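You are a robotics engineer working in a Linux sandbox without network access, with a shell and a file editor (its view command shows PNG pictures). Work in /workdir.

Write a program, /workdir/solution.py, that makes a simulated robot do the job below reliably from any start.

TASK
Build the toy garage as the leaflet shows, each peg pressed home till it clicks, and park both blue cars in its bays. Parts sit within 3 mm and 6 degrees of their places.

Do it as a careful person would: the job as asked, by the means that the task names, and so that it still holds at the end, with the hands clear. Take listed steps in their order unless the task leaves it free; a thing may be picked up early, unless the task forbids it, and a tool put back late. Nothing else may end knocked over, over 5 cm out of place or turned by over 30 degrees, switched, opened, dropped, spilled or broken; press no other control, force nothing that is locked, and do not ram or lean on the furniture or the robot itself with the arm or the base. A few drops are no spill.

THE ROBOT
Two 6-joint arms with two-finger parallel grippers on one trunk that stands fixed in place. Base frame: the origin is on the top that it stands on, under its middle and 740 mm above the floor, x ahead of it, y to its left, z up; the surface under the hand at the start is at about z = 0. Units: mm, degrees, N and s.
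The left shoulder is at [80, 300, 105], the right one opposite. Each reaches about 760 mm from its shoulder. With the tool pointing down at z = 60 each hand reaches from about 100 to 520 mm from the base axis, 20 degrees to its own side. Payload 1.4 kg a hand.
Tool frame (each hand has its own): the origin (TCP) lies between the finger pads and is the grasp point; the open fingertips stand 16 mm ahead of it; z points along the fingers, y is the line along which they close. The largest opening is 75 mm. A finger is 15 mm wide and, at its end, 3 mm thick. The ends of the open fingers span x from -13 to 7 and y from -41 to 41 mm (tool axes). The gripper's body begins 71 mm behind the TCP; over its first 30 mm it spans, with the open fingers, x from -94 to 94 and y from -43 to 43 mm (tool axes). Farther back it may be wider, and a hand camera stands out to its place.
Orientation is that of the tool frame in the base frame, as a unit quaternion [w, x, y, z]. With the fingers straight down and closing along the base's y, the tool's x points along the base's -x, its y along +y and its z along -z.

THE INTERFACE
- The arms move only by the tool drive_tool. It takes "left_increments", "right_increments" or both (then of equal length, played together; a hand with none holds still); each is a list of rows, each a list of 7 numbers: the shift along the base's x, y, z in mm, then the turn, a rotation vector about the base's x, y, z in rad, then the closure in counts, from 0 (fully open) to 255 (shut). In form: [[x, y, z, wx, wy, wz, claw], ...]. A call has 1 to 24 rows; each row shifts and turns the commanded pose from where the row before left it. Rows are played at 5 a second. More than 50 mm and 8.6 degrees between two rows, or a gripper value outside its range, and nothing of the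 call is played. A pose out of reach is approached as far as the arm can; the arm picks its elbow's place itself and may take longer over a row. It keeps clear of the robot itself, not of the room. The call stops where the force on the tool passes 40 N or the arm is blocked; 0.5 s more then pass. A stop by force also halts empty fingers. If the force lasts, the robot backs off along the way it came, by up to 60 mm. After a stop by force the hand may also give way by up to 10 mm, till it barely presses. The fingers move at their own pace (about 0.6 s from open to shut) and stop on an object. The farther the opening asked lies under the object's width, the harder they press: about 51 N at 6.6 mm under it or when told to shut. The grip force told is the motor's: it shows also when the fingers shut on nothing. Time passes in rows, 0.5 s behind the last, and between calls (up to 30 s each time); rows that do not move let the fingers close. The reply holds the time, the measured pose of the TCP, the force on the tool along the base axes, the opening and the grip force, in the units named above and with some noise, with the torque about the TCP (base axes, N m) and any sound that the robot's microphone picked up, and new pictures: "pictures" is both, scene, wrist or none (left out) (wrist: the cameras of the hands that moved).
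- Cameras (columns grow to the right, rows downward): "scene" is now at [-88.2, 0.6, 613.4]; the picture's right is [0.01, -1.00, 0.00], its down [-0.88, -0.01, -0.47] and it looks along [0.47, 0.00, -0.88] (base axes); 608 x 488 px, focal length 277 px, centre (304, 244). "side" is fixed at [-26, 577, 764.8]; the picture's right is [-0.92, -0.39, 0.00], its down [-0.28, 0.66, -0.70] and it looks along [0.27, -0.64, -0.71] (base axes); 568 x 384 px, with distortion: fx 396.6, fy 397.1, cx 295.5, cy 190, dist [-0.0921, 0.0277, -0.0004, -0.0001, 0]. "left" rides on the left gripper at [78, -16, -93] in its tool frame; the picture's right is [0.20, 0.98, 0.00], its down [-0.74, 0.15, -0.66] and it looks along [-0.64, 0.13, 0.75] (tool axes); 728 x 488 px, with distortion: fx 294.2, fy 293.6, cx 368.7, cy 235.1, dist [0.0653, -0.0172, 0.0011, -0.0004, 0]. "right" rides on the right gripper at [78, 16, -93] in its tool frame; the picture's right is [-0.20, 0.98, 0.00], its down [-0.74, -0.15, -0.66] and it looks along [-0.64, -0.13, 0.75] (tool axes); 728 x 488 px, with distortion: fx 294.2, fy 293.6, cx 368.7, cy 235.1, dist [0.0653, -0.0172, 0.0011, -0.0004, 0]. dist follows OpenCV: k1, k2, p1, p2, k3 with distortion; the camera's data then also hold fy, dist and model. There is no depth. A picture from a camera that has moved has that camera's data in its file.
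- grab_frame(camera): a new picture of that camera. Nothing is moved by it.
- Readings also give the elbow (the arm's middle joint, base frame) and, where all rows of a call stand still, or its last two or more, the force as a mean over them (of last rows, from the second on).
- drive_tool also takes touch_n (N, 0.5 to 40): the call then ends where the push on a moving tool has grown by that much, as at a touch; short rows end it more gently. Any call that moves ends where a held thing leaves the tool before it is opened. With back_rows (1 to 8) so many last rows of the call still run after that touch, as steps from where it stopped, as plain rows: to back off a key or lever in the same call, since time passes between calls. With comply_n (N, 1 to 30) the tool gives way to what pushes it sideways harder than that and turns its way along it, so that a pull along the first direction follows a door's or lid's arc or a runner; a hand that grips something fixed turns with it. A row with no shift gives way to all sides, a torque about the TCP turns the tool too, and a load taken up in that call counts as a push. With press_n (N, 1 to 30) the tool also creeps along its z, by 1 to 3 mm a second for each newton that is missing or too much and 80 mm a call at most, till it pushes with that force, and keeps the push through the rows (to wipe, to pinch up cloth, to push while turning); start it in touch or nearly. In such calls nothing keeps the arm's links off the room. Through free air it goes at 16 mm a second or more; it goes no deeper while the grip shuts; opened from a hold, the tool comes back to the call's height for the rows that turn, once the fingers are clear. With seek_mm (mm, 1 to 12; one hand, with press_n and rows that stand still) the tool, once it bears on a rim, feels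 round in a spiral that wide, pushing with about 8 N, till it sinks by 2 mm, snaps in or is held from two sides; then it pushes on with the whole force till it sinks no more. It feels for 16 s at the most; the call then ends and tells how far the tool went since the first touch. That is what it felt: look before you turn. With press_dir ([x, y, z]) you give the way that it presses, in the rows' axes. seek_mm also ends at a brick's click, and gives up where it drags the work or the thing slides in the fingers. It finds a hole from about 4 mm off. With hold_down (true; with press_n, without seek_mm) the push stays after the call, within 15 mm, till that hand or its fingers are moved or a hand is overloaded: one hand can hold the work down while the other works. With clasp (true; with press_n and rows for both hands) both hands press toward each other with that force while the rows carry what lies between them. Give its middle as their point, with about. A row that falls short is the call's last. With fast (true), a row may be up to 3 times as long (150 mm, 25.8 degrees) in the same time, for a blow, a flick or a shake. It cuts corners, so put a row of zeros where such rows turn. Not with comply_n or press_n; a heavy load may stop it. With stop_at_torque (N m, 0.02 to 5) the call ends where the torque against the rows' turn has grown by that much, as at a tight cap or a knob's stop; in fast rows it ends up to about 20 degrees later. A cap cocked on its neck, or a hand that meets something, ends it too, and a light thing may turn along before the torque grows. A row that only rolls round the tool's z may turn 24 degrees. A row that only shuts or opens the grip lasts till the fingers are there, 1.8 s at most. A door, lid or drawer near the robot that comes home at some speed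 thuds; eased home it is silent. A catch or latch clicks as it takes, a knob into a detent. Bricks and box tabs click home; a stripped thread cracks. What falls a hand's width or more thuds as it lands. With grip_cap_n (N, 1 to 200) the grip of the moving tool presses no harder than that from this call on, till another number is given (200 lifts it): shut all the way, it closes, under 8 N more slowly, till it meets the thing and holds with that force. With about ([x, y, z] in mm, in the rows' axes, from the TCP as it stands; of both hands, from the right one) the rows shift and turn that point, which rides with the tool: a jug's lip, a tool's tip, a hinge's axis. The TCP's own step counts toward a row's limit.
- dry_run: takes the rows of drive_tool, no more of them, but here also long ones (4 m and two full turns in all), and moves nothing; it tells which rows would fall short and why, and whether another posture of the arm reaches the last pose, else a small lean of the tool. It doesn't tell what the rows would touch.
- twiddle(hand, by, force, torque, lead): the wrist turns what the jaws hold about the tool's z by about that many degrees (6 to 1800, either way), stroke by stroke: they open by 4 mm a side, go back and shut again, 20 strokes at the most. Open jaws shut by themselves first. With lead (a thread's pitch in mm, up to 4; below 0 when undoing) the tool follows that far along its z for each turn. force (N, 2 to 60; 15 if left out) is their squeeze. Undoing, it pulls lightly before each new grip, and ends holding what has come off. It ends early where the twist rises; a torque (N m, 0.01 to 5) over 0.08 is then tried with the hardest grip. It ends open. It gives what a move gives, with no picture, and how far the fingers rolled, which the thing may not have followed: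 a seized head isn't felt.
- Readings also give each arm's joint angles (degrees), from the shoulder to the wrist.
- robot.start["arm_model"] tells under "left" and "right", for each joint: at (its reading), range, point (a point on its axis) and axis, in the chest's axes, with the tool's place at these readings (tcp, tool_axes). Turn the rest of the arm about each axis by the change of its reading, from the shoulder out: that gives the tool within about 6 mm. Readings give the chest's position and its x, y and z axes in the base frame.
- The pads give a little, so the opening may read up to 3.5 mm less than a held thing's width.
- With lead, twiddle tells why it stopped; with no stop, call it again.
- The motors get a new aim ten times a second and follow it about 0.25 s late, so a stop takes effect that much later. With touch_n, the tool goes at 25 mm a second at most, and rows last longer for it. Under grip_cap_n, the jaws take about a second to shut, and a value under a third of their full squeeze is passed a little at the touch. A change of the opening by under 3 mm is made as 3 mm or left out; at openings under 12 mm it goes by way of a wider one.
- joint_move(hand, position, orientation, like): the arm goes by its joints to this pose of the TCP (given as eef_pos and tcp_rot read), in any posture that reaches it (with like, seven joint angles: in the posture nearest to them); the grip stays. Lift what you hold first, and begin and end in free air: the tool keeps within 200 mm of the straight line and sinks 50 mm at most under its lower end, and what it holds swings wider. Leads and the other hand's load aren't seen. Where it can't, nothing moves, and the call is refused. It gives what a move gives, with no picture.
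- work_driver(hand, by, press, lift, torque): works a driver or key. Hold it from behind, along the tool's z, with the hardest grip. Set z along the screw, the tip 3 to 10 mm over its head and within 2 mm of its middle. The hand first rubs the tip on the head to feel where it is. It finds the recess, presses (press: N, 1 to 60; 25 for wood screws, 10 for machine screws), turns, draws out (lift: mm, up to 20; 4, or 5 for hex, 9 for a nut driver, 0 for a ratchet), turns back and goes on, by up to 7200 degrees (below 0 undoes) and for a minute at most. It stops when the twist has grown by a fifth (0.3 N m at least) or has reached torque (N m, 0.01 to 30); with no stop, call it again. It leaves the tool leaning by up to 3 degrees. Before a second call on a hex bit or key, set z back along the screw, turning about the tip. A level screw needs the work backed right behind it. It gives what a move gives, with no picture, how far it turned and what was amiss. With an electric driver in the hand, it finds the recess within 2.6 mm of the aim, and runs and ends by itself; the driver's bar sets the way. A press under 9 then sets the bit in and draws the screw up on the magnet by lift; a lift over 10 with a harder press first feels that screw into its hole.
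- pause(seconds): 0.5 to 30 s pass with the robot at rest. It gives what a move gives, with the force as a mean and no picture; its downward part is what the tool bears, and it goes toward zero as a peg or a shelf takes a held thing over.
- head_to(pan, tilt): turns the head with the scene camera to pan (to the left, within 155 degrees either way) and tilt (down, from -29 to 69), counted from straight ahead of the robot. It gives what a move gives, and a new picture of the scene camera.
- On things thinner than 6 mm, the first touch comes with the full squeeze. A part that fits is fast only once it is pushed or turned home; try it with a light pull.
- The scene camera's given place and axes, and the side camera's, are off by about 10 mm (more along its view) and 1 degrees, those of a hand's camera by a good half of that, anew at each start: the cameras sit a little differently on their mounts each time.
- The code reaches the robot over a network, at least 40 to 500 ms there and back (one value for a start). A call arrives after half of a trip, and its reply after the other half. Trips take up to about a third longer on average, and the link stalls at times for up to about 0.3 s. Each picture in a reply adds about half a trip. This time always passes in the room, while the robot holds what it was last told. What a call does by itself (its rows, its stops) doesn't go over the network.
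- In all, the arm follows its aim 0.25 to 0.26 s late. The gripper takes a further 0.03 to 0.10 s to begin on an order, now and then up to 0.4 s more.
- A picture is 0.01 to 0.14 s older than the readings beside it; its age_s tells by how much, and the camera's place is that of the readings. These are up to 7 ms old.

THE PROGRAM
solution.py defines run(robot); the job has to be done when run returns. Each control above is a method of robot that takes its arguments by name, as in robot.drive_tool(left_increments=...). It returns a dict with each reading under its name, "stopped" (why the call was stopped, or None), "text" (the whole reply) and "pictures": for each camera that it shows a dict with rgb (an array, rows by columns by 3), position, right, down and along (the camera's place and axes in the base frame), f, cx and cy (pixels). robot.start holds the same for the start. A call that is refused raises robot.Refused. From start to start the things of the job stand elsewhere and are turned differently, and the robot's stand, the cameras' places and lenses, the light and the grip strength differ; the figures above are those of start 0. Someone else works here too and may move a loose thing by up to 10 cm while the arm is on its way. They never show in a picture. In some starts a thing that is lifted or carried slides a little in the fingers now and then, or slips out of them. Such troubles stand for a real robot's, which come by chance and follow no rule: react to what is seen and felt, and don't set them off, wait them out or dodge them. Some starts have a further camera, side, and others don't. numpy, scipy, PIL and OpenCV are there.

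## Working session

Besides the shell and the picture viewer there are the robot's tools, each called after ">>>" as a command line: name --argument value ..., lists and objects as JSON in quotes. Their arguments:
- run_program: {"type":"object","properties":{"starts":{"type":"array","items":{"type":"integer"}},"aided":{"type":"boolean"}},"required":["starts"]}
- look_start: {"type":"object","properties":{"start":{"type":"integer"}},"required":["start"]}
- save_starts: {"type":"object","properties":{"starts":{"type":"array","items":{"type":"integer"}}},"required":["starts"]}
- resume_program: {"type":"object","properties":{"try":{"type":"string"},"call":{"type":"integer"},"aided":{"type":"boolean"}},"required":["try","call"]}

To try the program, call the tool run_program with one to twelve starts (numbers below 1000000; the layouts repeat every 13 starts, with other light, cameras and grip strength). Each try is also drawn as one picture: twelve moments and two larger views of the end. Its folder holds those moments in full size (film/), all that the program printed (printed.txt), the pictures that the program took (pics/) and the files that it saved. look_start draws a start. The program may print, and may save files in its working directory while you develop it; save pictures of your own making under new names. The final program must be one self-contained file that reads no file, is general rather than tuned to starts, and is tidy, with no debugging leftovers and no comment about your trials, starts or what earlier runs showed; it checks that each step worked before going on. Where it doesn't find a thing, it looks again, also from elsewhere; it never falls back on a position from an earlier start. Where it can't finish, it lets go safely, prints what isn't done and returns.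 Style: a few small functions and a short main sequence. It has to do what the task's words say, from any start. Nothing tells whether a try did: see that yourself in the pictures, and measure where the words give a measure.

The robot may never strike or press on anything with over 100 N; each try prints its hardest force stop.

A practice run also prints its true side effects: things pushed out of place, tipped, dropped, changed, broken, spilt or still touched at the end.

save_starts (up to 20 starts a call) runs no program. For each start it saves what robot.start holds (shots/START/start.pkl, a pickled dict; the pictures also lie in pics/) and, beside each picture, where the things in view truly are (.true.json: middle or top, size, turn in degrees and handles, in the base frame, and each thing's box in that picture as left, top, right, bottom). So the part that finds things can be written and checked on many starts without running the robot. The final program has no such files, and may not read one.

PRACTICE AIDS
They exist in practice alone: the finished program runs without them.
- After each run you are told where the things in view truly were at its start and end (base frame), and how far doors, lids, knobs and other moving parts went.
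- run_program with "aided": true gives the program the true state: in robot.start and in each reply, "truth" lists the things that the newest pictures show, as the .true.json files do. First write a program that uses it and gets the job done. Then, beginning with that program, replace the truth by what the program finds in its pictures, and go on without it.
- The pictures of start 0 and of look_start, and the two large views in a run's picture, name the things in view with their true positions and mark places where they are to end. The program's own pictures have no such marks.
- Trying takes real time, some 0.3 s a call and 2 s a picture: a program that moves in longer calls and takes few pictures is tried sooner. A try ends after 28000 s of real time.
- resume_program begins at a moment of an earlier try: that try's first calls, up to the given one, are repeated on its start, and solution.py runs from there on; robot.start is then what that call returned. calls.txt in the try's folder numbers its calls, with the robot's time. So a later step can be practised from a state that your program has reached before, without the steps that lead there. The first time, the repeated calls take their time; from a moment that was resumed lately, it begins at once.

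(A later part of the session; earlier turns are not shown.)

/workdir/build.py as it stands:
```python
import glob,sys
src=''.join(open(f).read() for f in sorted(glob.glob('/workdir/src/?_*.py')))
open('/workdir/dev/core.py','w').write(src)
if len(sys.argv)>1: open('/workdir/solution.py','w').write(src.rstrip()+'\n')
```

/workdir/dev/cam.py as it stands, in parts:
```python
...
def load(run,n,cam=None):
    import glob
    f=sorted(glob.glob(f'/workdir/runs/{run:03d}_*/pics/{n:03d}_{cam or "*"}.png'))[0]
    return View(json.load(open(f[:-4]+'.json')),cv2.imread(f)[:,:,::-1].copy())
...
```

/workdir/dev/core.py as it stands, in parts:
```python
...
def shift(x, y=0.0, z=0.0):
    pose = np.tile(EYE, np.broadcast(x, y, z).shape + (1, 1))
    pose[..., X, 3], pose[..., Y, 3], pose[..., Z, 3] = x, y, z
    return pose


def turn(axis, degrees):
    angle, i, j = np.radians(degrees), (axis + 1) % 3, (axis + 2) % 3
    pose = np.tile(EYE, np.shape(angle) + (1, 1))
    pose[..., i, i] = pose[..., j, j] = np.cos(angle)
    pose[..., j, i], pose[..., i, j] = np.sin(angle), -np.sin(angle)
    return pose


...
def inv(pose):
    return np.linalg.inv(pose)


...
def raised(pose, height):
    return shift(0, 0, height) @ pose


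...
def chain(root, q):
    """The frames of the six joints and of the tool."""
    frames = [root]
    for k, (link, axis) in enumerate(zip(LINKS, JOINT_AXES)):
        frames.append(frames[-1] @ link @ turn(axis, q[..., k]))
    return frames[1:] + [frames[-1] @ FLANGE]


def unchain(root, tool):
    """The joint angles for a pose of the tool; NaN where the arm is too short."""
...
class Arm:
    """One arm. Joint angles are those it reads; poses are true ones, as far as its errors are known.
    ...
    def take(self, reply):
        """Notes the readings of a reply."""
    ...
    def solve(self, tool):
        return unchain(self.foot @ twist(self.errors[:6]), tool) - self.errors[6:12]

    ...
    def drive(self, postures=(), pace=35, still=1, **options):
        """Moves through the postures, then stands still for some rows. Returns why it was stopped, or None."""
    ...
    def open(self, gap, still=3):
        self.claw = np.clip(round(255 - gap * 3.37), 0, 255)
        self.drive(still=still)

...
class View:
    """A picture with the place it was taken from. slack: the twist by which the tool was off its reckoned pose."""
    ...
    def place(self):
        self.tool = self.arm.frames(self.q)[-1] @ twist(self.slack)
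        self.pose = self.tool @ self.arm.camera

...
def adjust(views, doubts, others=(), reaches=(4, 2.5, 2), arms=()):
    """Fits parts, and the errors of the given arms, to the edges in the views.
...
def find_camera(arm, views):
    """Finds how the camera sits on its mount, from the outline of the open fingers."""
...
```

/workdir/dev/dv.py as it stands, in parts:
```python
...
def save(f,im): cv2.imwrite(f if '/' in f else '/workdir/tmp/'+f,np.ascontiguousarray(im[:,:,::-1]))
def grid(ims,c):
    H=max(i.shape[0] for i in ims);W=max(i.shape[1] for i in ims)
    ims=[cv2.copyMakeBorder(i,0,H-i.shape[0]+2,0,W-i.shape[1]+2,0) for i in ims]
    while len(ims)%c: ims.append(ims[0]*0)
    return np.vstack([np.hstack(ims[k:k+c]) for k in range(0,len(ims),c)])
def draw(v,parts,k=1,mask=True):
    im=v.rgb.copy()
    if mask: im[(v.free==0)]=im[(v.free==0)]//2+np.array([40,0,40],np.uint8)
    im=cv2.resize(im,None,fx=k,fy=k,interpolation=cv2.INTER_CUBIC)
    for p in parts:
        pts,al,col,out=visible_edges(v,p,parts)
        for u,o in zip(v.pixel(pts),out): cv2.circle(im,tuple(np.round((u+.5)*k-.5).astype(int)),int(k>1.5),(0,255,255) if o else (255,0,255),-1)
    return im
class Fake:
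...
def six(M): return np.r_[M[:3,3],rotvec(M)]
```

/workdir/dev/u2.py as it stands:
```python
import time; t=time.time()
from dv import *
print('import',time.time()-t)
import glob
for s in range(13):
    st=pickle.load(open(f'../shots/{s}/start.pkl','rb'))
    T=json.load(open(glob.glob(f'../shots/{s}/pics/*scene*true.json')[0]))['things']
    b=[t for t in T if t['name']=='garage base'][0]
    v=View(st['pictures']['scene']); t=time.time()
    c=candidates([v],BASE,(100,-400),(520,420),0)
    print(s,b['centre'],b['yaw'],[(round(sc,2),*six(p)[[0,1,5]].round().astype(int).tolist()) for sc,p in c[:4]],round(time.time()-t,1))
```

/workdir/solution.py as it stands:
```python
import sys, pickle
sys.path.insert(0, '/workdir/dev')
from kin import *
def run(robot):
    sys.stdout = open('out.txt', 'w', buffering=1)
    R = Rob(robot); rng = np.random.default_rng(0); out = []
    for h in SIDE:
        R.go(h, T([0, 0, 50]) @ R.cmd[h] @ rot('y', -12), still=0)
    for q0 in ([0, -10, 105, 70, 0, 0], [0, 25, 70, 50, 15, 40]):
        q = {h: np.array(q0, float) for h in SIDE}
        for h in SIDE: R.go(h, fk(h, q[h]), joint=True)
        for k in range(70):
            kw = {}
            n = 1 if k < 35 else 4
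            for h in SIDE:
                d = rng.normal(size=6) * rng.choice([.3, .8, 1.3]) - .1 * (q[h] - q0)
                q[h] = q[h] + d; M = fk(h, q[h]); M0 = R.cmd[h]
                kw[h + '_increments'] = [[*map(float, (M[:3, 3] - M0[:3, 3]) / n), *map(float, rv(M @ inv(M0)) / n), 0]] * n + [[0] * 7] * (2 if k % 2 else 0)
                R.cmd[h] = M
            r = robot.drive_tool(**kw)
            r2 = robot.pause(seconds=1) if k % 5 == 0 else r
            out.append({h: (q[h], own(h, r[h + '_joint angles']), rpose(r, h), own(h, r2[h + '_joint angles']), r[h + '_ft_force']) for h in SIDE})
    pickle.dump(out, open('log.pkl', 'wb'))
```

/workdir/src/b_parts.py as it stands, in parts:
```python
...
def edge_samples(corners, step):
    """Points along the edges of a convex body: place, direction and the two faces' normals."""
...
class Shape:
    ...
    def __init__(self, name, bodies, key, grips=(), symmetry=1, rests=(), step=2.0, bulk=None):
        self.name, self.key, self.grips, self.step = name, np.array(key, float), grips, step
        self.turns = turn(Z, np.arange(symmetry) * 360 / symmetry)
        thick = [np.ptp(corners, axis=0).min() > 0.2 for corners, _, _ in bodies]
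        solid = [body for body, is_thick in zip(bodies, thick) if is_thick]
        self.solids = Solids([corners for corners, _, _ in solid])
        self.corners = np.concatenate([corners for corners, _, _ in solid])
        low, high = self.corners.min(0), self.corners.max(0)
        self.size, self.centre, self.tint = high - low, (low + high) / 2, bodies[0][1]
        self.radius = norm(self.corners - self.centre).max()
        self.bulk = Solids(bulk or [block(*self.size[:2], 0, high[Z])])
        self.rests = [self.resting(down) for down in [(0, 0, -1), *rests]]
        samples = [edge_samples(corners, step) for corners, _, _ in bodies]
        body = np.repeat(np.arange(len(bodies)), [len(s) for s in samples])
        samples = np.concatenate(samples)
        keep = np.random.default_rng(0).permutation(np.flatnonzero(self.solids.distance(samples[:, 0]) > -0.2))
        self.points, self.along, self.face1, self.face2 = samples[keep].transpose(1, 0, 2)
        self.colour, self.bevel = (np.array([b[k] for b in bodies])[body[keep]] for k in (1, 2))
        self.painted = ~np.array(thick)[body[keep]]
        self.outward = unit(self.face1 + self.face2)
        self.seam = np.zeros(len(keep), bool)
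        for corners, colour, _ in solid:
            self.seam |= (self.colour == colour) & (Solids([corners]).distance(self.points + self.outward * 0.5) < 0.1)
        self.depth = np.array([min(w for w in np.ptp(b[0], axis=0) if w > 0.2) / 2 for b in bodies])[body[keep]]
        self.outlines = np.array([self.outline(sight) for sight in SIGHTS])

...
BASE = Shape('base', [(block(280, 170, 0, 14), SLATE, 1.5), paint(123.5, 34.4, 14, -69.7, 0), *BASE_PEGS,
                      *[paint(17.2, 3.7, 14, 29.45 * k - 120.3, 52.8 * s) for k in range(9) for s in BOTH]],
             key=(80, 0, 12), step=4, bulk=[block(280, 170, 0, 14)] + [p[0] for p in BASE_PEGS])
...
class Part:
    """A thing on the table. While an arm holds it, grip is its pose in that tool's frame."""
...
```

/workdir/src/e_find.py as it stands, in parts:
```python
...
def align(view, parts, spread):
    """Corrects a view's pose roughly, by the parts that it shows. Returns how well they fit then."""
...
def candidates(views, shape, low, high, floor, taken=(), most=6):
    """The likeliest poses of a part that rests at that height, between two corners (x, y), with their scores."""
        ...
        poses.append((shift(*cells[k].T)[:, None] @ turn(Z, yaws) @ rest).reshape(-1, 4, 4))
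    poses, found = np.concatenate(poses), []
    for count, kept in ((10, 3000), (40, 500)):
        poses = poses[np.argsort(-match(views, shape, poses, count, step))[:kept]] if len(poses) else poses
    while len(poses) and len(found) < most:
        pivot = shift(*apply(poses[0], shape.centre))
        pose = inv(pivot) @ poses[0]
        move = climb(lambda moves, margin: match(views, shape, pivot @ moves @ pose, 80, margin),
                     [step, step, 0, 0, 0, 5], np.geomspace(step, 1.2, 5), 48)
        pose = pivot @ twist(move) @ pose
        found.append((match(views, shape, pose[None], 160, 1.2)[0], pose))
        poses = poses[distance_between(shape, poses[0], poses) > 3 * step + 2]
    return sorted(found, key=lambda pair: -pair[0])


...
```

View /workdir/tmp/m.png

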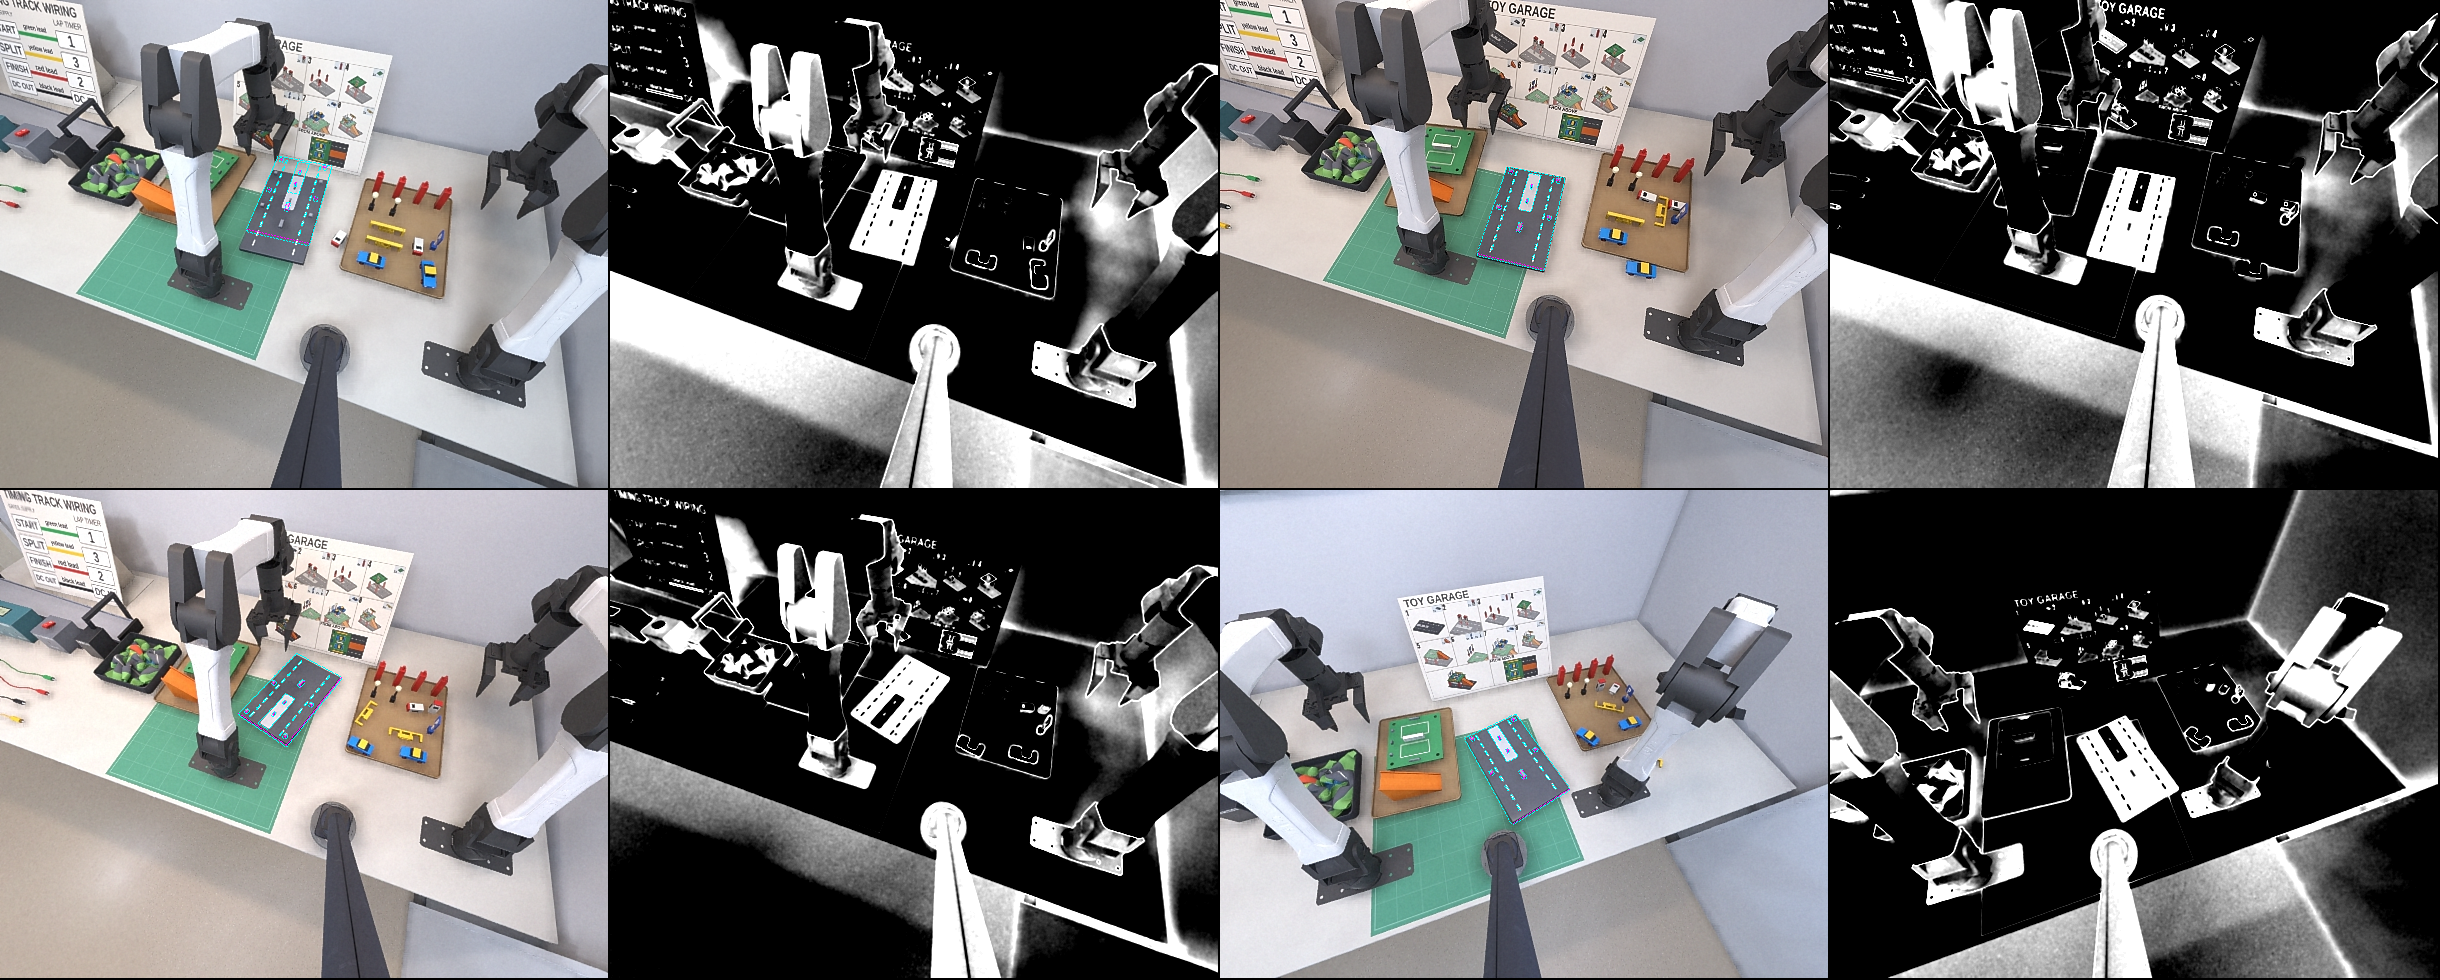

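```bash
cd /workdir; python - <<'E'
p='src/b_parts.py'; s=open(p).read()
s=s.replace("samples = [edge_samples(corners, step) for corners, _, _ in bodies]","samples = [edge_samples(b[0], step if is_thick else 2.5 * step) for b, is_thick in zip(bodies, thick)]")
open(p,'w').write(s)
p='src/e_find.py'; s=open(p).read()
s=s.replace("[step, step, 0, 0, 0, 5], np.geomspace(step, 1.2, 5), 48)","[step, step, step * 0.7, 0, 0, 5], np.geomspace(step, 1.2, 7), 56)")
open(p,'w').write(s)
E
python build.py; cd dev; python u2.py | sed 's/np.float64//g'; cat > u3.py <<'E'
from dv import *
import glob
s=int(sys.argv[1])
log=pickle.load(open(f'../runs/005_start{s}/log.pkl','rb'))
st=pickle.load(open(f'../shots/{s}/start.pkl','rb'))
v0=View(st['pictures']['scene']); p=candidates([v0],BASE,(100,-400),(520,420),0)[0][1]; p[2,3]=0
base=Part(BASE,p); A={}; VS={}
for h,sg in (('left',1),('right',-1)):
    if h=='right' and s in (2,6): continue
    L=[r for r in log if r.get('hand')==h]
    a=Arm(Fake(L[0]),h,sg); vs=[]
    for r in L:
        a.take(r)
        if h in r.get('pictures',{}): vs.append(View(r['pictures'][h],a)); vs[-1].what=r.get('what')
    find_camera(a,[v for v in vs if v.gap>74][:6]); A[h]=a; VS[h]=vs
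    print([v.what for v in vs])
    t=time.time()
    for v in vs[:16]: f=align(v,[base],[15,15,15,2,2,3]); print(round(f,2),v.slack)
    print(time.time()-t)
views=[v for h in VS for v in VS[h][:16]]
t=time.time(); print(adjust(views,{base:np.array([15,15,.01,.001,.001,2])},reaches=(8,5,3,2,2),arms=list(A.values())),time.time()-t)
print(six(base.pose))
for h in A:
    print(A[h].errors); print(np.array([v.slack for v in VS[h][:16]]).std(0))
    for v in VS[h][16:]: v.place()
save('m.png',grid([draw(v,[base]) for v in views[::3]],4))
pickle.dump((A,VS,base.rest),open(f'../tmp/u3_{s}.pkl','wb'))
E
python u3.py 0
```

```text
import 0.45789551734924316
0 [253.0, -2.0, 12.0] 46.0 [((0.84), 246, -6, 46), ((0.83), 247, -6, 46), ((0.77), 245, -7, -134), ((0.56), 209, -47, 46)] 0.1
1 [321.0, 208.0, 12.0] -162.0 [((0.78), 326, 223, -162), ((0.73), 329, 224, -162), ((0.68), 330, 224, 19), ((0.52), 385, 242, 18)] 0.2
2 [393.0, 190.0, 12.0] -98.0 [((0.73), 403, 211, -97), ((0.73), 402, 210, -97), ((0.62), 404, 211, 82), ((0.52), 409, 242, -97)] 0.1
3 [322.0, 212.0, 12.0] -16.0 [((0.84), 318, 196, -16), ((0.84), 317, 196, -16), ((0.83), 317, 195, -17), ((0.67), 318, 197, 163)] 0.1
4 [302.0, 201.0, 12.0] -90.0 [((0.77), 301, 189, -90), ((0.63), 303, 188, 90), ((0.55), 308, 141, 90), ((0.46), 303, 248, -89)] 0.2
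5 [311.0, 198.0, 12.0] -176.0 [((0.81), 317, 204, -177), ((0.81), 318, 204, -177), ((0.6), 372, 206, -177), ((0.54), 377, 206, 4)] 0.2
6 [297.0, 262.0, 12.0] -95.0 [((0.69), 306, 269, -94), ((0.69), 303, 268, -94), ((0.54), 307, 267, 86), ((0.54), 300, 211, -94)] 0.1
7 [241.0, 129.0, 12.0] -177.0 [((0.84), 239, 125, -177), ((0.75), 241, 125, 3), ((0.6), 270, 126, -177), ((0.54), 246, 89, 3)] 0.1
8 [297.0, 231.0, 12.0] 161.0 [((0.82), 293, 240, 161), ((0.78), 295, 240, 160), ((0.78), 296, 241, 161), ((0.54), 352, 222, 161)] 0.2
9 [220.0, -85.0, 12.0] -166.0 [((0.83), 225, -88, -166), ((0.82), 226, -88, -166), ((0.52), 176, -100, 14), ((0.5), 284, -73, -167)] 0.1
10 [333.0, 193.0, 12.0] 86.0 [((0.71), 343, 207, 85), ((0.7), 344, 207, 85), ((0.62), 345, 206, -95), ((0.55), 345, 181, 85)] 0.2
11 [265.0, -189.0, 12.0] 82.0 [((0.8), 283, -209, 82), ((0.79), 283, -208, 82), ((0.75), 281, -208, 82), ((0.56), 278, -267, 83)] 0.1
12 [308.0, -191.0, 12.0] -149.0 [((0.8), 311, -192, -149), ((0.8), 312, -192, -149), ((0.8), 312, -193, -149), ((0.5), 366, -161, -148)] 0.1
[array([253.,  -2.,  12.]), array([253.,  -2.,  12.]), array([253.,  -2.,  12.]), array([253.,  -2.,  12.]), array([253.,  -2.,  12.]), array([253.,  -2.,  12.]), array([253.,  -2.,  12.]), array([253.,  -2.,  12.]), array([253.,  -2.,  12.]), array([253.,  -2.,  12.]), array([253.,  -2.,  12.]), array([253.,  -2.,  12.]), array([253.,  -2.,  12.]), array([253.,  -2.,  12.]), array([253.,  -2.,  12.]), array([253.,  -2.,  12.]), array([399., 291.,  25.]), array([399., 291.,  25.]), array([399., 291.,  25.]), array([254., 289.,  45.]), array([254., 289.,  45.]), array([254., 289.,  45.]), array([254., 289.,  45.]), None, None, None]
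0.71 [ -6.72 -19.39   3.74  -3.45  -1.88  -4.17]
0.59 [-16.05 -23.64  -3.48  -3.44  -1.56  -6.19]
0.65 [-20.83 -18.19  -7.77  -1.77  -0.76  -6.74]
0.72 [-13.27 -21.08  -1.04  -1.72  -2.44  -6.52]
0.59 [-13.56 -27.65  -6.88  -1.79  -1.88  -6.8 ]
0.79 [ -7.69 -25.29  -2.94   0.26  -2.6   -6.12]
0.61 [  0.48 -20.01   5.18  -1.85  -3.81  -6.07]
0.57 [  3.85 -18.69  13.28  -0.6   -5.5   -5.43]
0.67 [ 21.34 -11.75  -3.42   4.28  -4.72  -5.08]
0.88 [21.2  -3.75  2.99  3.98 -0.98 -6.54]
0.9 [18.66 -1.77  0.97  3.42 -0.15 -6.38]
0.82 [-21.58   1.07   1.63  -0.02  -0.77  -6.34]
0.83 [-21.57  -0.33   3.54  -2.55  -0.7   -6.82]
0.84 [-19.65   1.62   1.35  -2.56  -0.3   -6.5 ]
0.86 [-21.95  -1.96  -0.01  -2.33  -0.54  -6.9 ]
0.77 [-15.69  13.39  -1.24  -1.54   0.13  -7.22]
1.7025325298309326
[array([253.,  -2.,  12.]), array([253.,  -2.,  12.]), array([253.,  -2.,  12.]), array([253.,  -2.,  12.]), array([253.,  -2.,  12.]), array([253.,  -2.,  12.]), array([253.,  -2.,  12.]), array([253.,  -2.,  12.]), array([253.,  -2.,  12.]), array([253.,  -2.,  12.]), array([253.,  -2.,  12.]), array([253.,  -2.,  12.]), array([253.,  -2.,  12.]), array([253.,  -2.,  12.]), array([253.,  -2.,  12.]), array([253.,  -2.,  12.]), array([ 376.67, -295.33,   37.33]), array([ 376.67, -295.33,   37.33]), array([ 376.67, -295.33,   37.33]), None, None, None]
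0.67 [10.99 -1.26  6.6  -0.95 -0.78 -0.19]
0.79 [ 8.53  5.39  0.91 -1.22  0.78 -1.23]
0.75 [ 7.27  6.74  3.15 -1.4  -0.03 -1.17]
0.71 [ 6.15  9.59  4.37 -0.82  0.12 -1.11]
0.72 [ 7.89  7.96  4.11 -0.95  0.2  -1.03]
0.7 [ 4.13 -0.33 -3.26 -2.34  1.01 -1.93]
0.64 [ 6.64  7.98 -2.54 -1.8  -0.06 -1.38]
0.78 [-0.35 12.25  8.75  0.65 -0.77 -0.22]
0.6 [10.67  2.31  2.65 -1.76 -1.99 -1.68]
0.87 [12.98 -3.12  2.41  0.73  0.94 -0.68]
0.78 [11.36 -7.23  4.24  0.2   0.47 -0.74]
0.89 [16.53 -0.92  5.36  1.33  0.56 -1.12]
0.83 [16.45 -4.17  4.75  1.97  0.38 -1.65]
0.82 [ 11.98 -10.31   4.99   1.19  -0.8   -1.13]
0.79 [ 0.45 -9.99  3.42  1.32  0.19 -0.52]
0.88 [  3.92 -10.27   1.9    1.49  -0.12  -0.66]
1.6656172275543213
{<core.Part object at 0x7f434a8c42f0>: (np.float64(0.9299527671330541), np.int64(11221))} 0.5738413333892822
[254.24  -4.63   0.     0.     0.    45.15]
[-10.28   5.09  -2.13   0.73  -0.83  -0.    -0.19   0.22  -0.74  -3.1   -0.76  -5.69  -0.27   0.03  -0.18   0.06  -0.04  -0.02]
[0.44 0.46 0.27 0.08 0.06 0.11]
[ 5.01 -5.8  -2.15 -0.95 -0.74 -0.   -0.51  0.1  -0.33  1.1   0.86 -0.25  0.21  0.17 -0.27  0.06 -0.07 -0.08]
[0.79 0.32 0.47 0.07 0.08 0.06]
```

View /workdir/tmp/m.png

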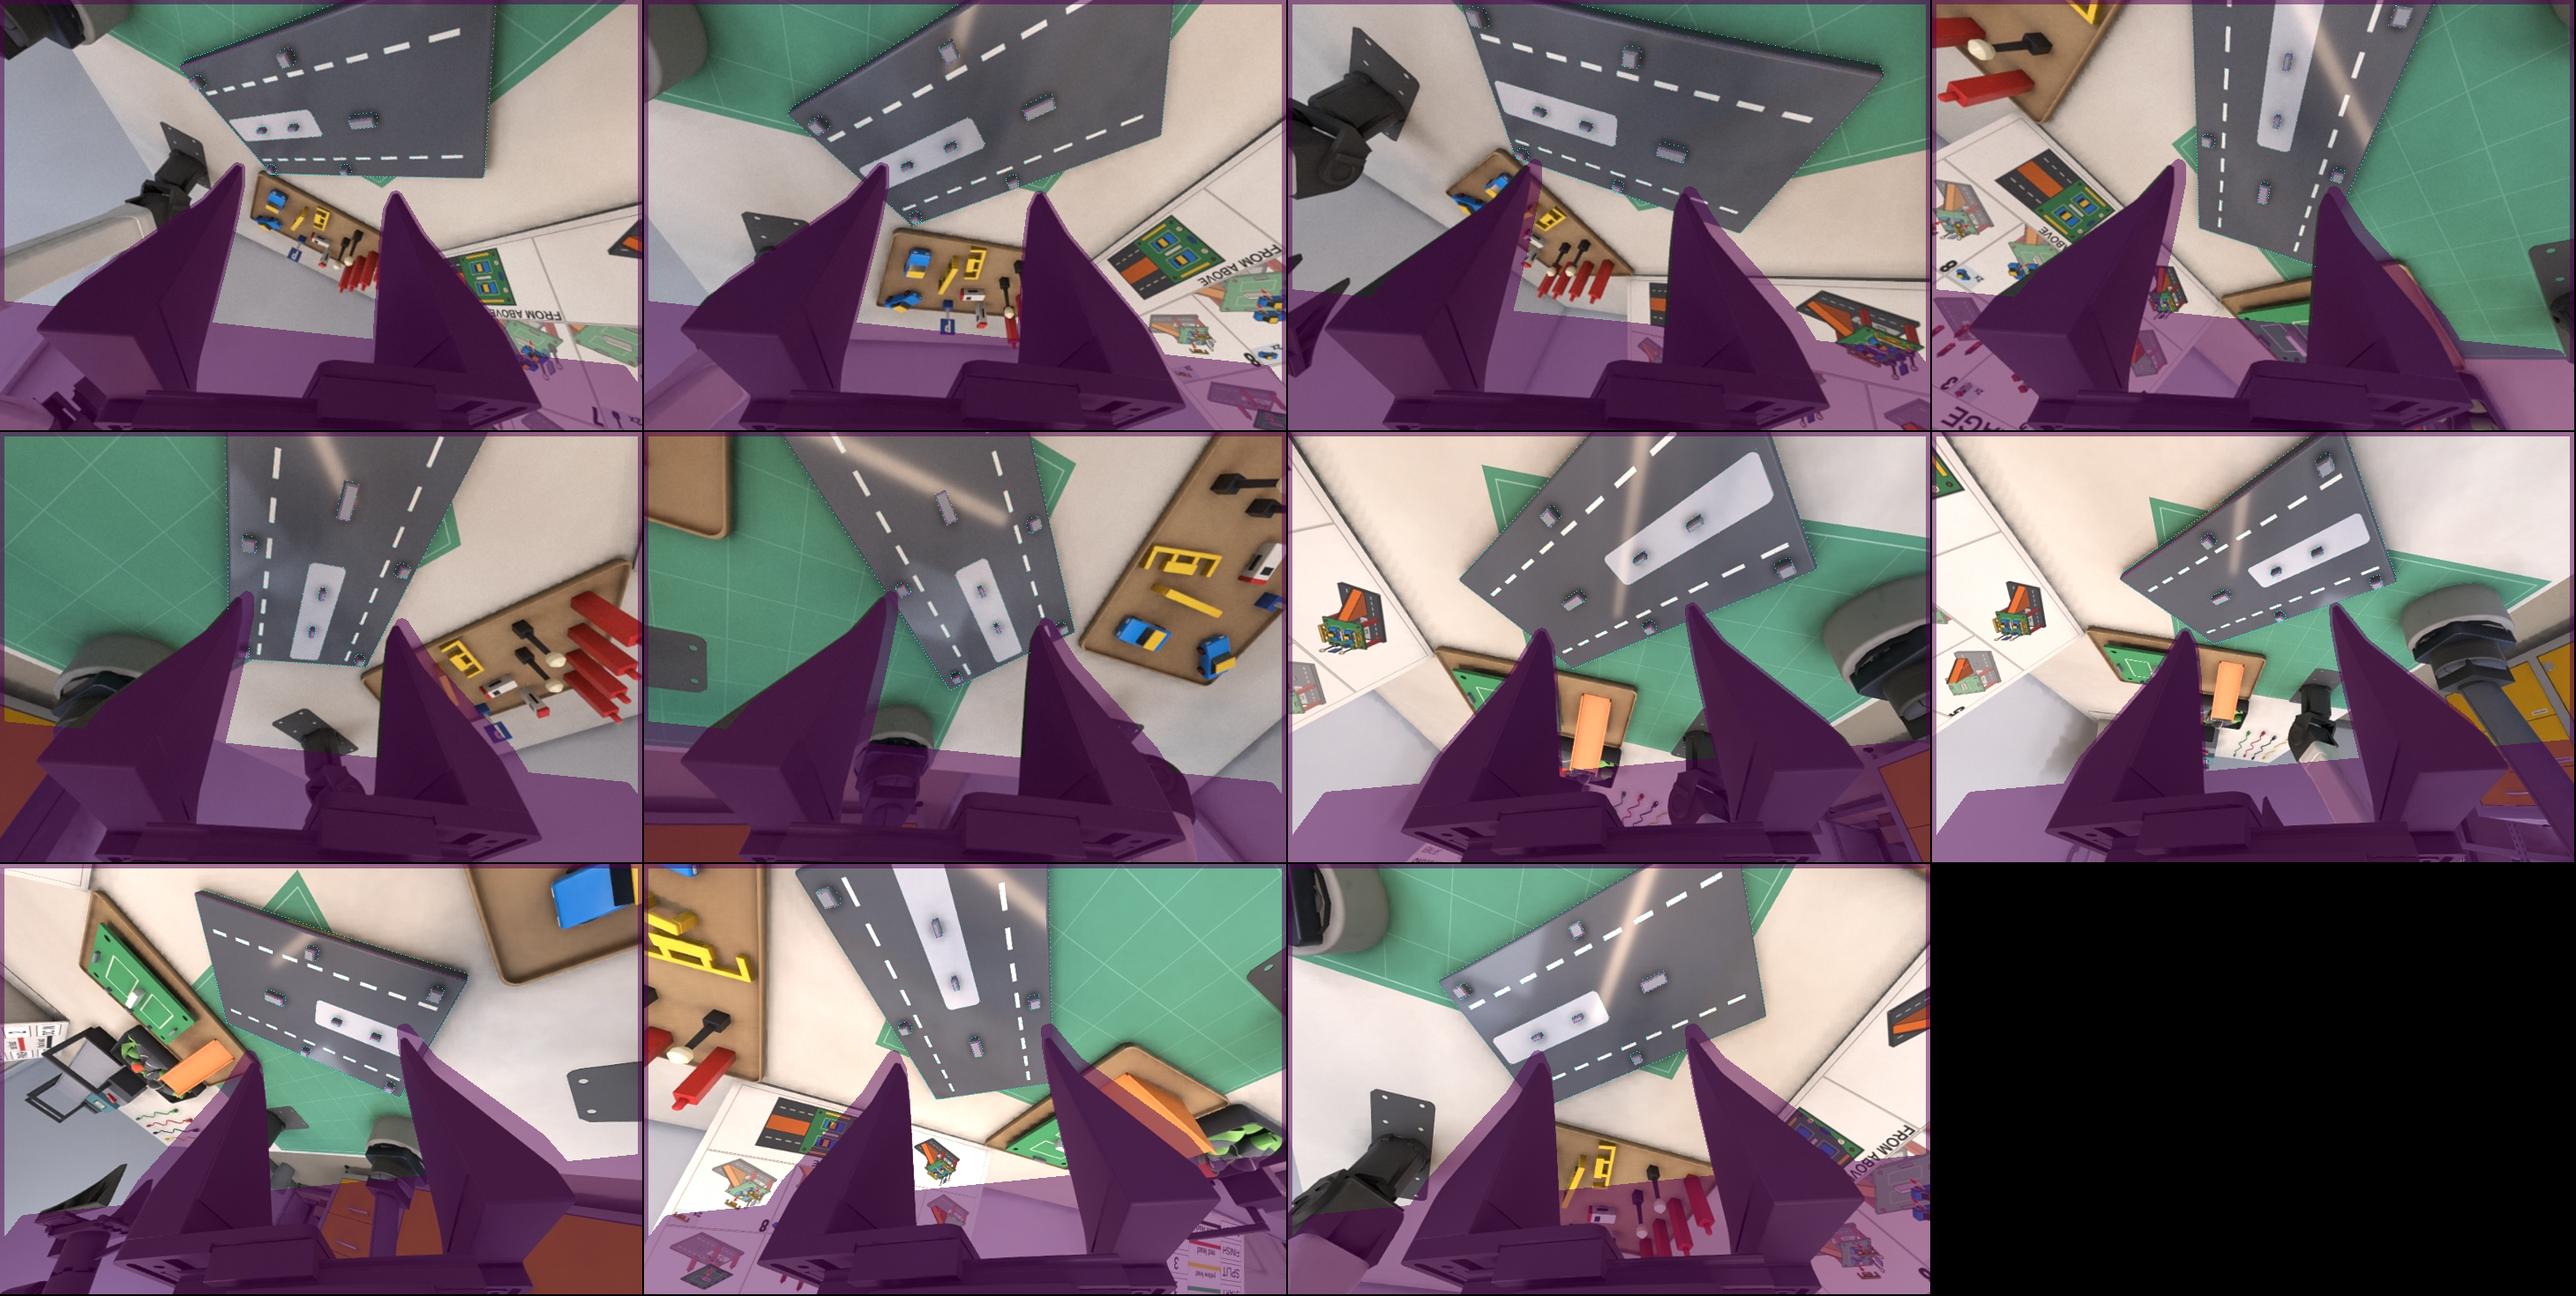

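```bash
cd /workdir/dev; for s in 2 11 6; do python u3.py $s | grep -v array; done
```

```text
0.73 [-20.27  -3.62  -4.77  -3.88   0.99  -3.36]
0.76 [-21.58   9.64  -0.29  -3.1    1.16  -2.31]
0.82 [-23.64   5.83   1.68  -3.24   0.18  -2.29]
0.77 [-31.92  -2.95   0.61  -3.67   1.3   -2.17]
0.72 [-22.4    9.26   1.1   -2.4    0.63  -1.47]
0.64 [-22.87  28.26 -18.7   -0.73   3.43  -0.14]
0.64 [-20.56   6.57  -2.79  -2.74  -0.85  -0.45]
0.69 [-21.08   1.75  -1.7   -2.29  -1.01  -0.7 ]
0.66 [-6.07 23.43 -8.95 -1.25  1.67 -1.71]
0.8 [  2.08  13.79 -12.91  -1.64   1.46  -3.25]
0.74 [22.34  6.35 -6.26  1.51  0.98 -1.96]
0.77 [25.6   7.51 -4.96  2.22  0.48 -1.76]
0.78 [27.1  -2.4   1.95  2.71 -0.24 -1.75]
0.82 [28.31 -1.95 -2.73  2.66 -0.09 -2.12]
0.7 [30.09 -7.96 -0.27  3.09 -2.3  -1.92]
0.65 [22.22  0.1  -9.    2.63  3.07 -2.05]
1.6281254291534424
{<core.Part object at 0x7f92961582f0>: (np.float64(0.9326119969627942), np.int64(5268))} 0.2835123538970947
[391.95 200.99   0.     0.    -0.   -97.24]
[ 7.12  6.49 -4.32  0.31 -0.7   0.    0.95  0.27 -0.23  2.71  0.08 -0.53  0.17  0.08 -0.28 -0.01 -0.13 -0.03]
[0.38 0.48 0.32 0.1  0.07 0.11]
0.72 [-20.87   0.1    2.75  -0.04  -0.84  -0.95]
0.69 [-16.61  13.29   6.25   0.13  -1.7   -0.87]
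0.69 [-20.57   1.3    4.22   0.02  -0.67  -1.18]
0.64 [-19.15  -6.85   9.49  -0.79  -0.67  -1.16]
0.64 [-15.55  -3.23   3.05  -0.67  -0.72  -1.06]
0.67 [-19.56   4.67   8.45  -0.41  -0.14  -1.67]
0.77 [-19.18  14.59  13.25  -0.01  -0.44  -2.26]
0.77 [-24.77   2.35  12.28  -0.12  -0.92  -1.61]
0.74 [-18.56 -18.49  17.06  -0.28  -1.93  -1.67]
0.7 [-12.29 -16.87  17.1   -0.18  -1.92  -1.57]
0.8 [-12.93 -20.13  15.82   0.11  -1.45  -1.59]
0.64 [-5.02 25.08 21.72  1.34 -2.38 -2.72]
0.63 [ 2.17 19.24 15.56 -0.93 -0.51 -2.26]
0.7 [ 7.48 10.84 19.88 -1.58 -1.   -2.47]
0.69 [ 7.72 12.25 18.25 -1.26 -0.86 -2.13]
0.68 [ 5.21 15.38 16.21 -0.69 -0.54 -2.24]
1.6598482131958008
0.76 [-27.94   0.8   -4.11  -1.16   0.88   3.76]
0.83 [-25.84   2.6    0.52  -0.26   1.57   3.56]
0.81 [-26.     8.65  -0.03  -0.5    1.14   3.45]
0.83 [-27.44   9.6   -0.13   0.54   2.56   3.83]
0.83 [-24.27  11.18   2.43  -0.4    1.29   3.24]
0.84 [-23.38  13.23   2.65   0.25   0.96   3.58]
0.84 [-35.64   8.34   9.29  -0.03   0.52   4.07]
0.76 [-37.62  -4.21   7.14   0.14   1.94   4.38]
0.71 [-35.54  -8.37  13.54  -0.21   1.95   4.15]
0.88 [-25.17 -26.76   8.07  -1.4    0.22   4.45]
0.84 [ -6.42 -29.14   6.3   -1.34  -0.8    4.34]
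0.86 [ -0.62 -25.17   9.87  -0.85  -1.86   4.59]
0.84 [ -2.13 -28.01  10.06  -1.71  -1.2    4.55]
0.82 [  9.49 -14.81   8.69   0.81  -2.15   4.45]
0.84 [13.8  -5.74  4.95 -0.24 -1.69  4.18]
0.8 [15.64 -5.81  4.65 -0.83 -2.34  4.25]
1.6606380939483643
{<core.Part object at 0x7ff2fe2602f0>: (np.float64(0.8529803677711646), np.int64(11257))} 0.5528519153594971
[ 273.87 -195.96    0.      0.      0.     81.67]
[-0.56  1.2  12.74  0.5  -0.54  0.    0.69  0.94  2.05 -3.67 -0.9  -0.49  0.25 -0.06 -0.17 -0.11  0.05  0.03]
[0.77 0.63 0.62 0.12 0.12 0.13]
[  6.55  -9.31 -16.23  -0.3    0.27  -0.    -1.05  -0.12  -3.8    3.35   1.61   3.2   -0.29  -0.46  -0.14   0.08  -0.1    0.2 ]
[0.97 0.49 0.62 0.11 0.13 0.12]
0.83 [-12.49  -2.21   4.9   -3.37   1.23  -1.57]
0.81 [-14.03   5.61   2.94  -2.49   1.68  -1.08]
0.79 [-12.37  -1.66   8.55  -2.92  -0.35  -0.8 ]
0.81 [-12.31  -2.59  10.4   -3.1   -0.94  -0.8 ]
0.89 [-11.22  -6.88  -0.07  -3.09   0.66  -1.03]
0.87 [-13.1   -2.98  12.4   -3.    -1.4   -0.4 ]
0.84 [-11.8   -2.92  16.63  -2.57  -3.04   0.13]
0.52 [ -8.18 -14.21   7.79  -4.47  -1.86  -0.98]
0.85 [ 0.8  10.43  2.21 -1.25  1.9  -0.96]
0.8 [ 2.96 15.27  4.66  0.71  1.55 -0.24]
0.8 [ 4.69 14.73  5.27  1.04  1.99 -0.27]
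0.85 [ 5.68 12.77  5.1   1.55  2.35 -0.62]
0.79 [14.69 11.5   9.29  2.17  0.21 -0.13]
0.83 [ 9.12  9.42  7.    2.27  0.59 -0.61]
0.76 [10.4   1.23 11.69  0.23  1.09 -0.64]
0.75 [15.11  4.32  9.72  3.42 -1.9  -0.76]
1.6148138046264648
{<core.Part object at 0x7f9d6ed5c2f0>: (np.float64(0.9329938900203666), np.int64(4910))} 0.2678077220916748
[292.89 266.78   0.     0.    -0.   -94.23]
[ 8.66  1.58 -9.72 -0.13 -0.24  0.    0.45 -0.02 -1.41  4.52  0.83  0.23 -0.01 -0.03 -0.11  0.07 -0.    0.01]
[0.29 0.46 0.33 0.08 0.07 0.05]
```

```bash
cd /workdir
cat > solution.py <<'E'
import sys; sys.path.insert(0,'/workdir/dev')
from dv import *
def run(robot):
    sys.stdout=open('out.txt','w'); log=[]
    a=Arm(robot,'right',-1)
    def go(q,tag,still=2,**o):
        s=a.drive([q],still=still,**o); log.append(dict(tag=tag,aim=q.copy(),q=a.q.copy(),r={k:v for k,v in a.reply.items() if k!='pictures'},stop=s)); return s
    home=np.array([10.,10,95,60,0,0]); a.claw=255
    go(home,'home')
    print(a.reply['text'])
    for sgn in (1,-1,1):
        q=a.aim.copy()
        for k in range(14):
            q=q+sgn*(0.6 if k<4 else 0.1); go(q,'step',still=1)
            print(sgn,a.aim-home,a.q-home)
    # press on the table beside the tray
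    for tilt,place in ((0,(150,-150)),(40,(150,-420))):
        az=np.degrees(np.arctan2(place[1]+300,place[0]-60))
        P=shift(place[0]+(0 if tilt==0 else 0),place[1],0)
        if tilt: P=shift(430,-120,0); az=25
        T=P@turn(Z,az)@turn(Y,-tilt)@turn(Y,180)@turn(Z,180)@shift(0,0,-16)
        go(a.solve(raised(T,110)),'over'); go(a.solve(raised(T,30)),'over')
        for h in (20,12,6,0,-6,-12,-18,-24,-32):
            s=go(a.solve(raised(T,h)),'press',pace=8)
            print(tilt,h,s,six(inv(P)@a.tool)[:3],a.aim-a.q,a.force,a.reply['right_wrist_torque'])
            if s: break
        go(a.solve(raised(T,110)),'over')
    pickle.dump(log,open('log.pkl','wb'))
E
cd dev; python - <<'E'
from dv import *
f=shift(60,-300,0)
for tilt,P,az in ((0,shift(150,-150,0),59),(40,shift(430,-120,0),25)):
  for extra in (0,180):
    T=P@turn(Z,az)@turn(Y,-tilt)@turn(Y,180)@turn(Z,extra)@shift(0,0,-16)
    print(tilt,extra,unchain(f,T),unchain(f,raised(T,110)))
print(chain(f,np.array([10.,10,95,60,0,0]))[-1])
E
```

```text
0 0 [ 59.03  -5.97 135.9   50.06  -0.     0.03] [ 59.03 -11.65 114.79  76.86  -0.     0.03]
0 180 [  59.05  -29.13  151.22   57.91   -0.   -179.95] [  59.05  -31.68  127.09   84.59   -0.   -179.95]
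40 0 [ 26.18  10.99 126.36   2.66  -0.76   0.91] [ 26.18   2.28 109.26  28.46  -0.76   0.91]
40 180 [  26.49    8.09  147.5   -15.58   -0.96 -178.86] [  26.49   -9.51  133.52   16.     -0.96 -178.86]
[[  -0.95   -0.17    0.25  392.59]
 [  -0.17    0.98    0.04 -241.36]
 [  -0.26    0.     -0.97  116.03]
 [   0.      0.      0.      1.  ]]
```

```bash
cd /workdir; sed -i 's/@turn(Y,180)@turn(Z,180)@shift/@turn(Y,180)@shift/' solution.py
```

```text
(no output)
```

>>> run_program --starts '[0]'

```text
start 0: the program ran to its end; ended at 78 s after 67 calls; force stops 0; side effects: none; picture: runs/009_start0/film.png
truly, at the start (base frame, mm): garage base middle [253.0, -2.0, 12.0], turned 46.0 degrees; parking deck middle [399.0, 291.0, 25.0], turned -90.0 degrees; mini coupe middle [240.0, -250.0, 17.0], turned -90.0 degrees; mini coupe middle [242.0, -386.0, 17.0], turned -132.0 degrees; fuel pump middle [361.0, -336.0, 12.0], turned -78.0 degrees; fuel pump middle [400.0, -392.0, 27.0], turned -90.0 degrees; pillar middle [465.0, -218.0, 45.0], turned -90.0 degrees; pillar middle [465.0, -276.0, 45.0], turned -90.0 degrees; pillar middle [465.0, -334.0, 45.0], turned -90.0 degrees; pillar middle [465.0, -392.0, 45.0], turned -90.0 degrees; garage ramp middle [254.0, 289.0, 45.0], turned -90.0 degrees; lamp post middle [400.0, -218.0, 38.0], turned -90.0 degrees; lamp post middle [400.0, -276.0, 38.0], turned -90.0 degrees; parking sign middle [330.0, -392.0, 36.0], turned -90.0 degrees; railing middle [328.0, -234.0, 9.0], turned 103.0 degrees; railing middle [294.0, -270.0, 16.0], turned -90.0 degrees
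truly, at the end (base frame, mm): garage base middle [253.0, -2.0, 12.0], turned 46.0 degrees; parking deck middle [399.0, 291.0, 25.0], turned -90.0 degrees; mini coupe middle [240.0, -250.0, 17.0], turned -90.0 degrees; mini coupe middle [242.0, -386.0, 17.0], turned -132.0 degrees; fuel pump middle [361.0, -336.0, 12.0], turned -78.0 degrees; fuel pump middle [400.0, -392.0, 27.0], turned -90.0 degrees; pillar middle [465.0, -218.0, 45.0], turned -90.0 degrees; pillar middle [465.0, -276.0, 45.0], turned -90.0 degrees; pillar middle [465.0, -334.0, 45.0], turned -90.0 degrees; pillar middle [465.0, -392.0, 45.0], turned -90.0 degrees; garage ramp middle [254.0, 289.0, 45.0], turned -90.0 degrees; lamp post middle [400.0, -218.0, 38.0], turned -90.0 degrees; lamp post middle [400.0, -276.0, 38.0], turned -90.0 degrees; parking sign middle [330.0, -392.0, 36.0], turned -90.0 degrees; railing middle [328.0, -234.0, 9.0], turned 103.0 degrees; railing middle [294.0, -270.0, 16.0], turned -90.0 degrees
```

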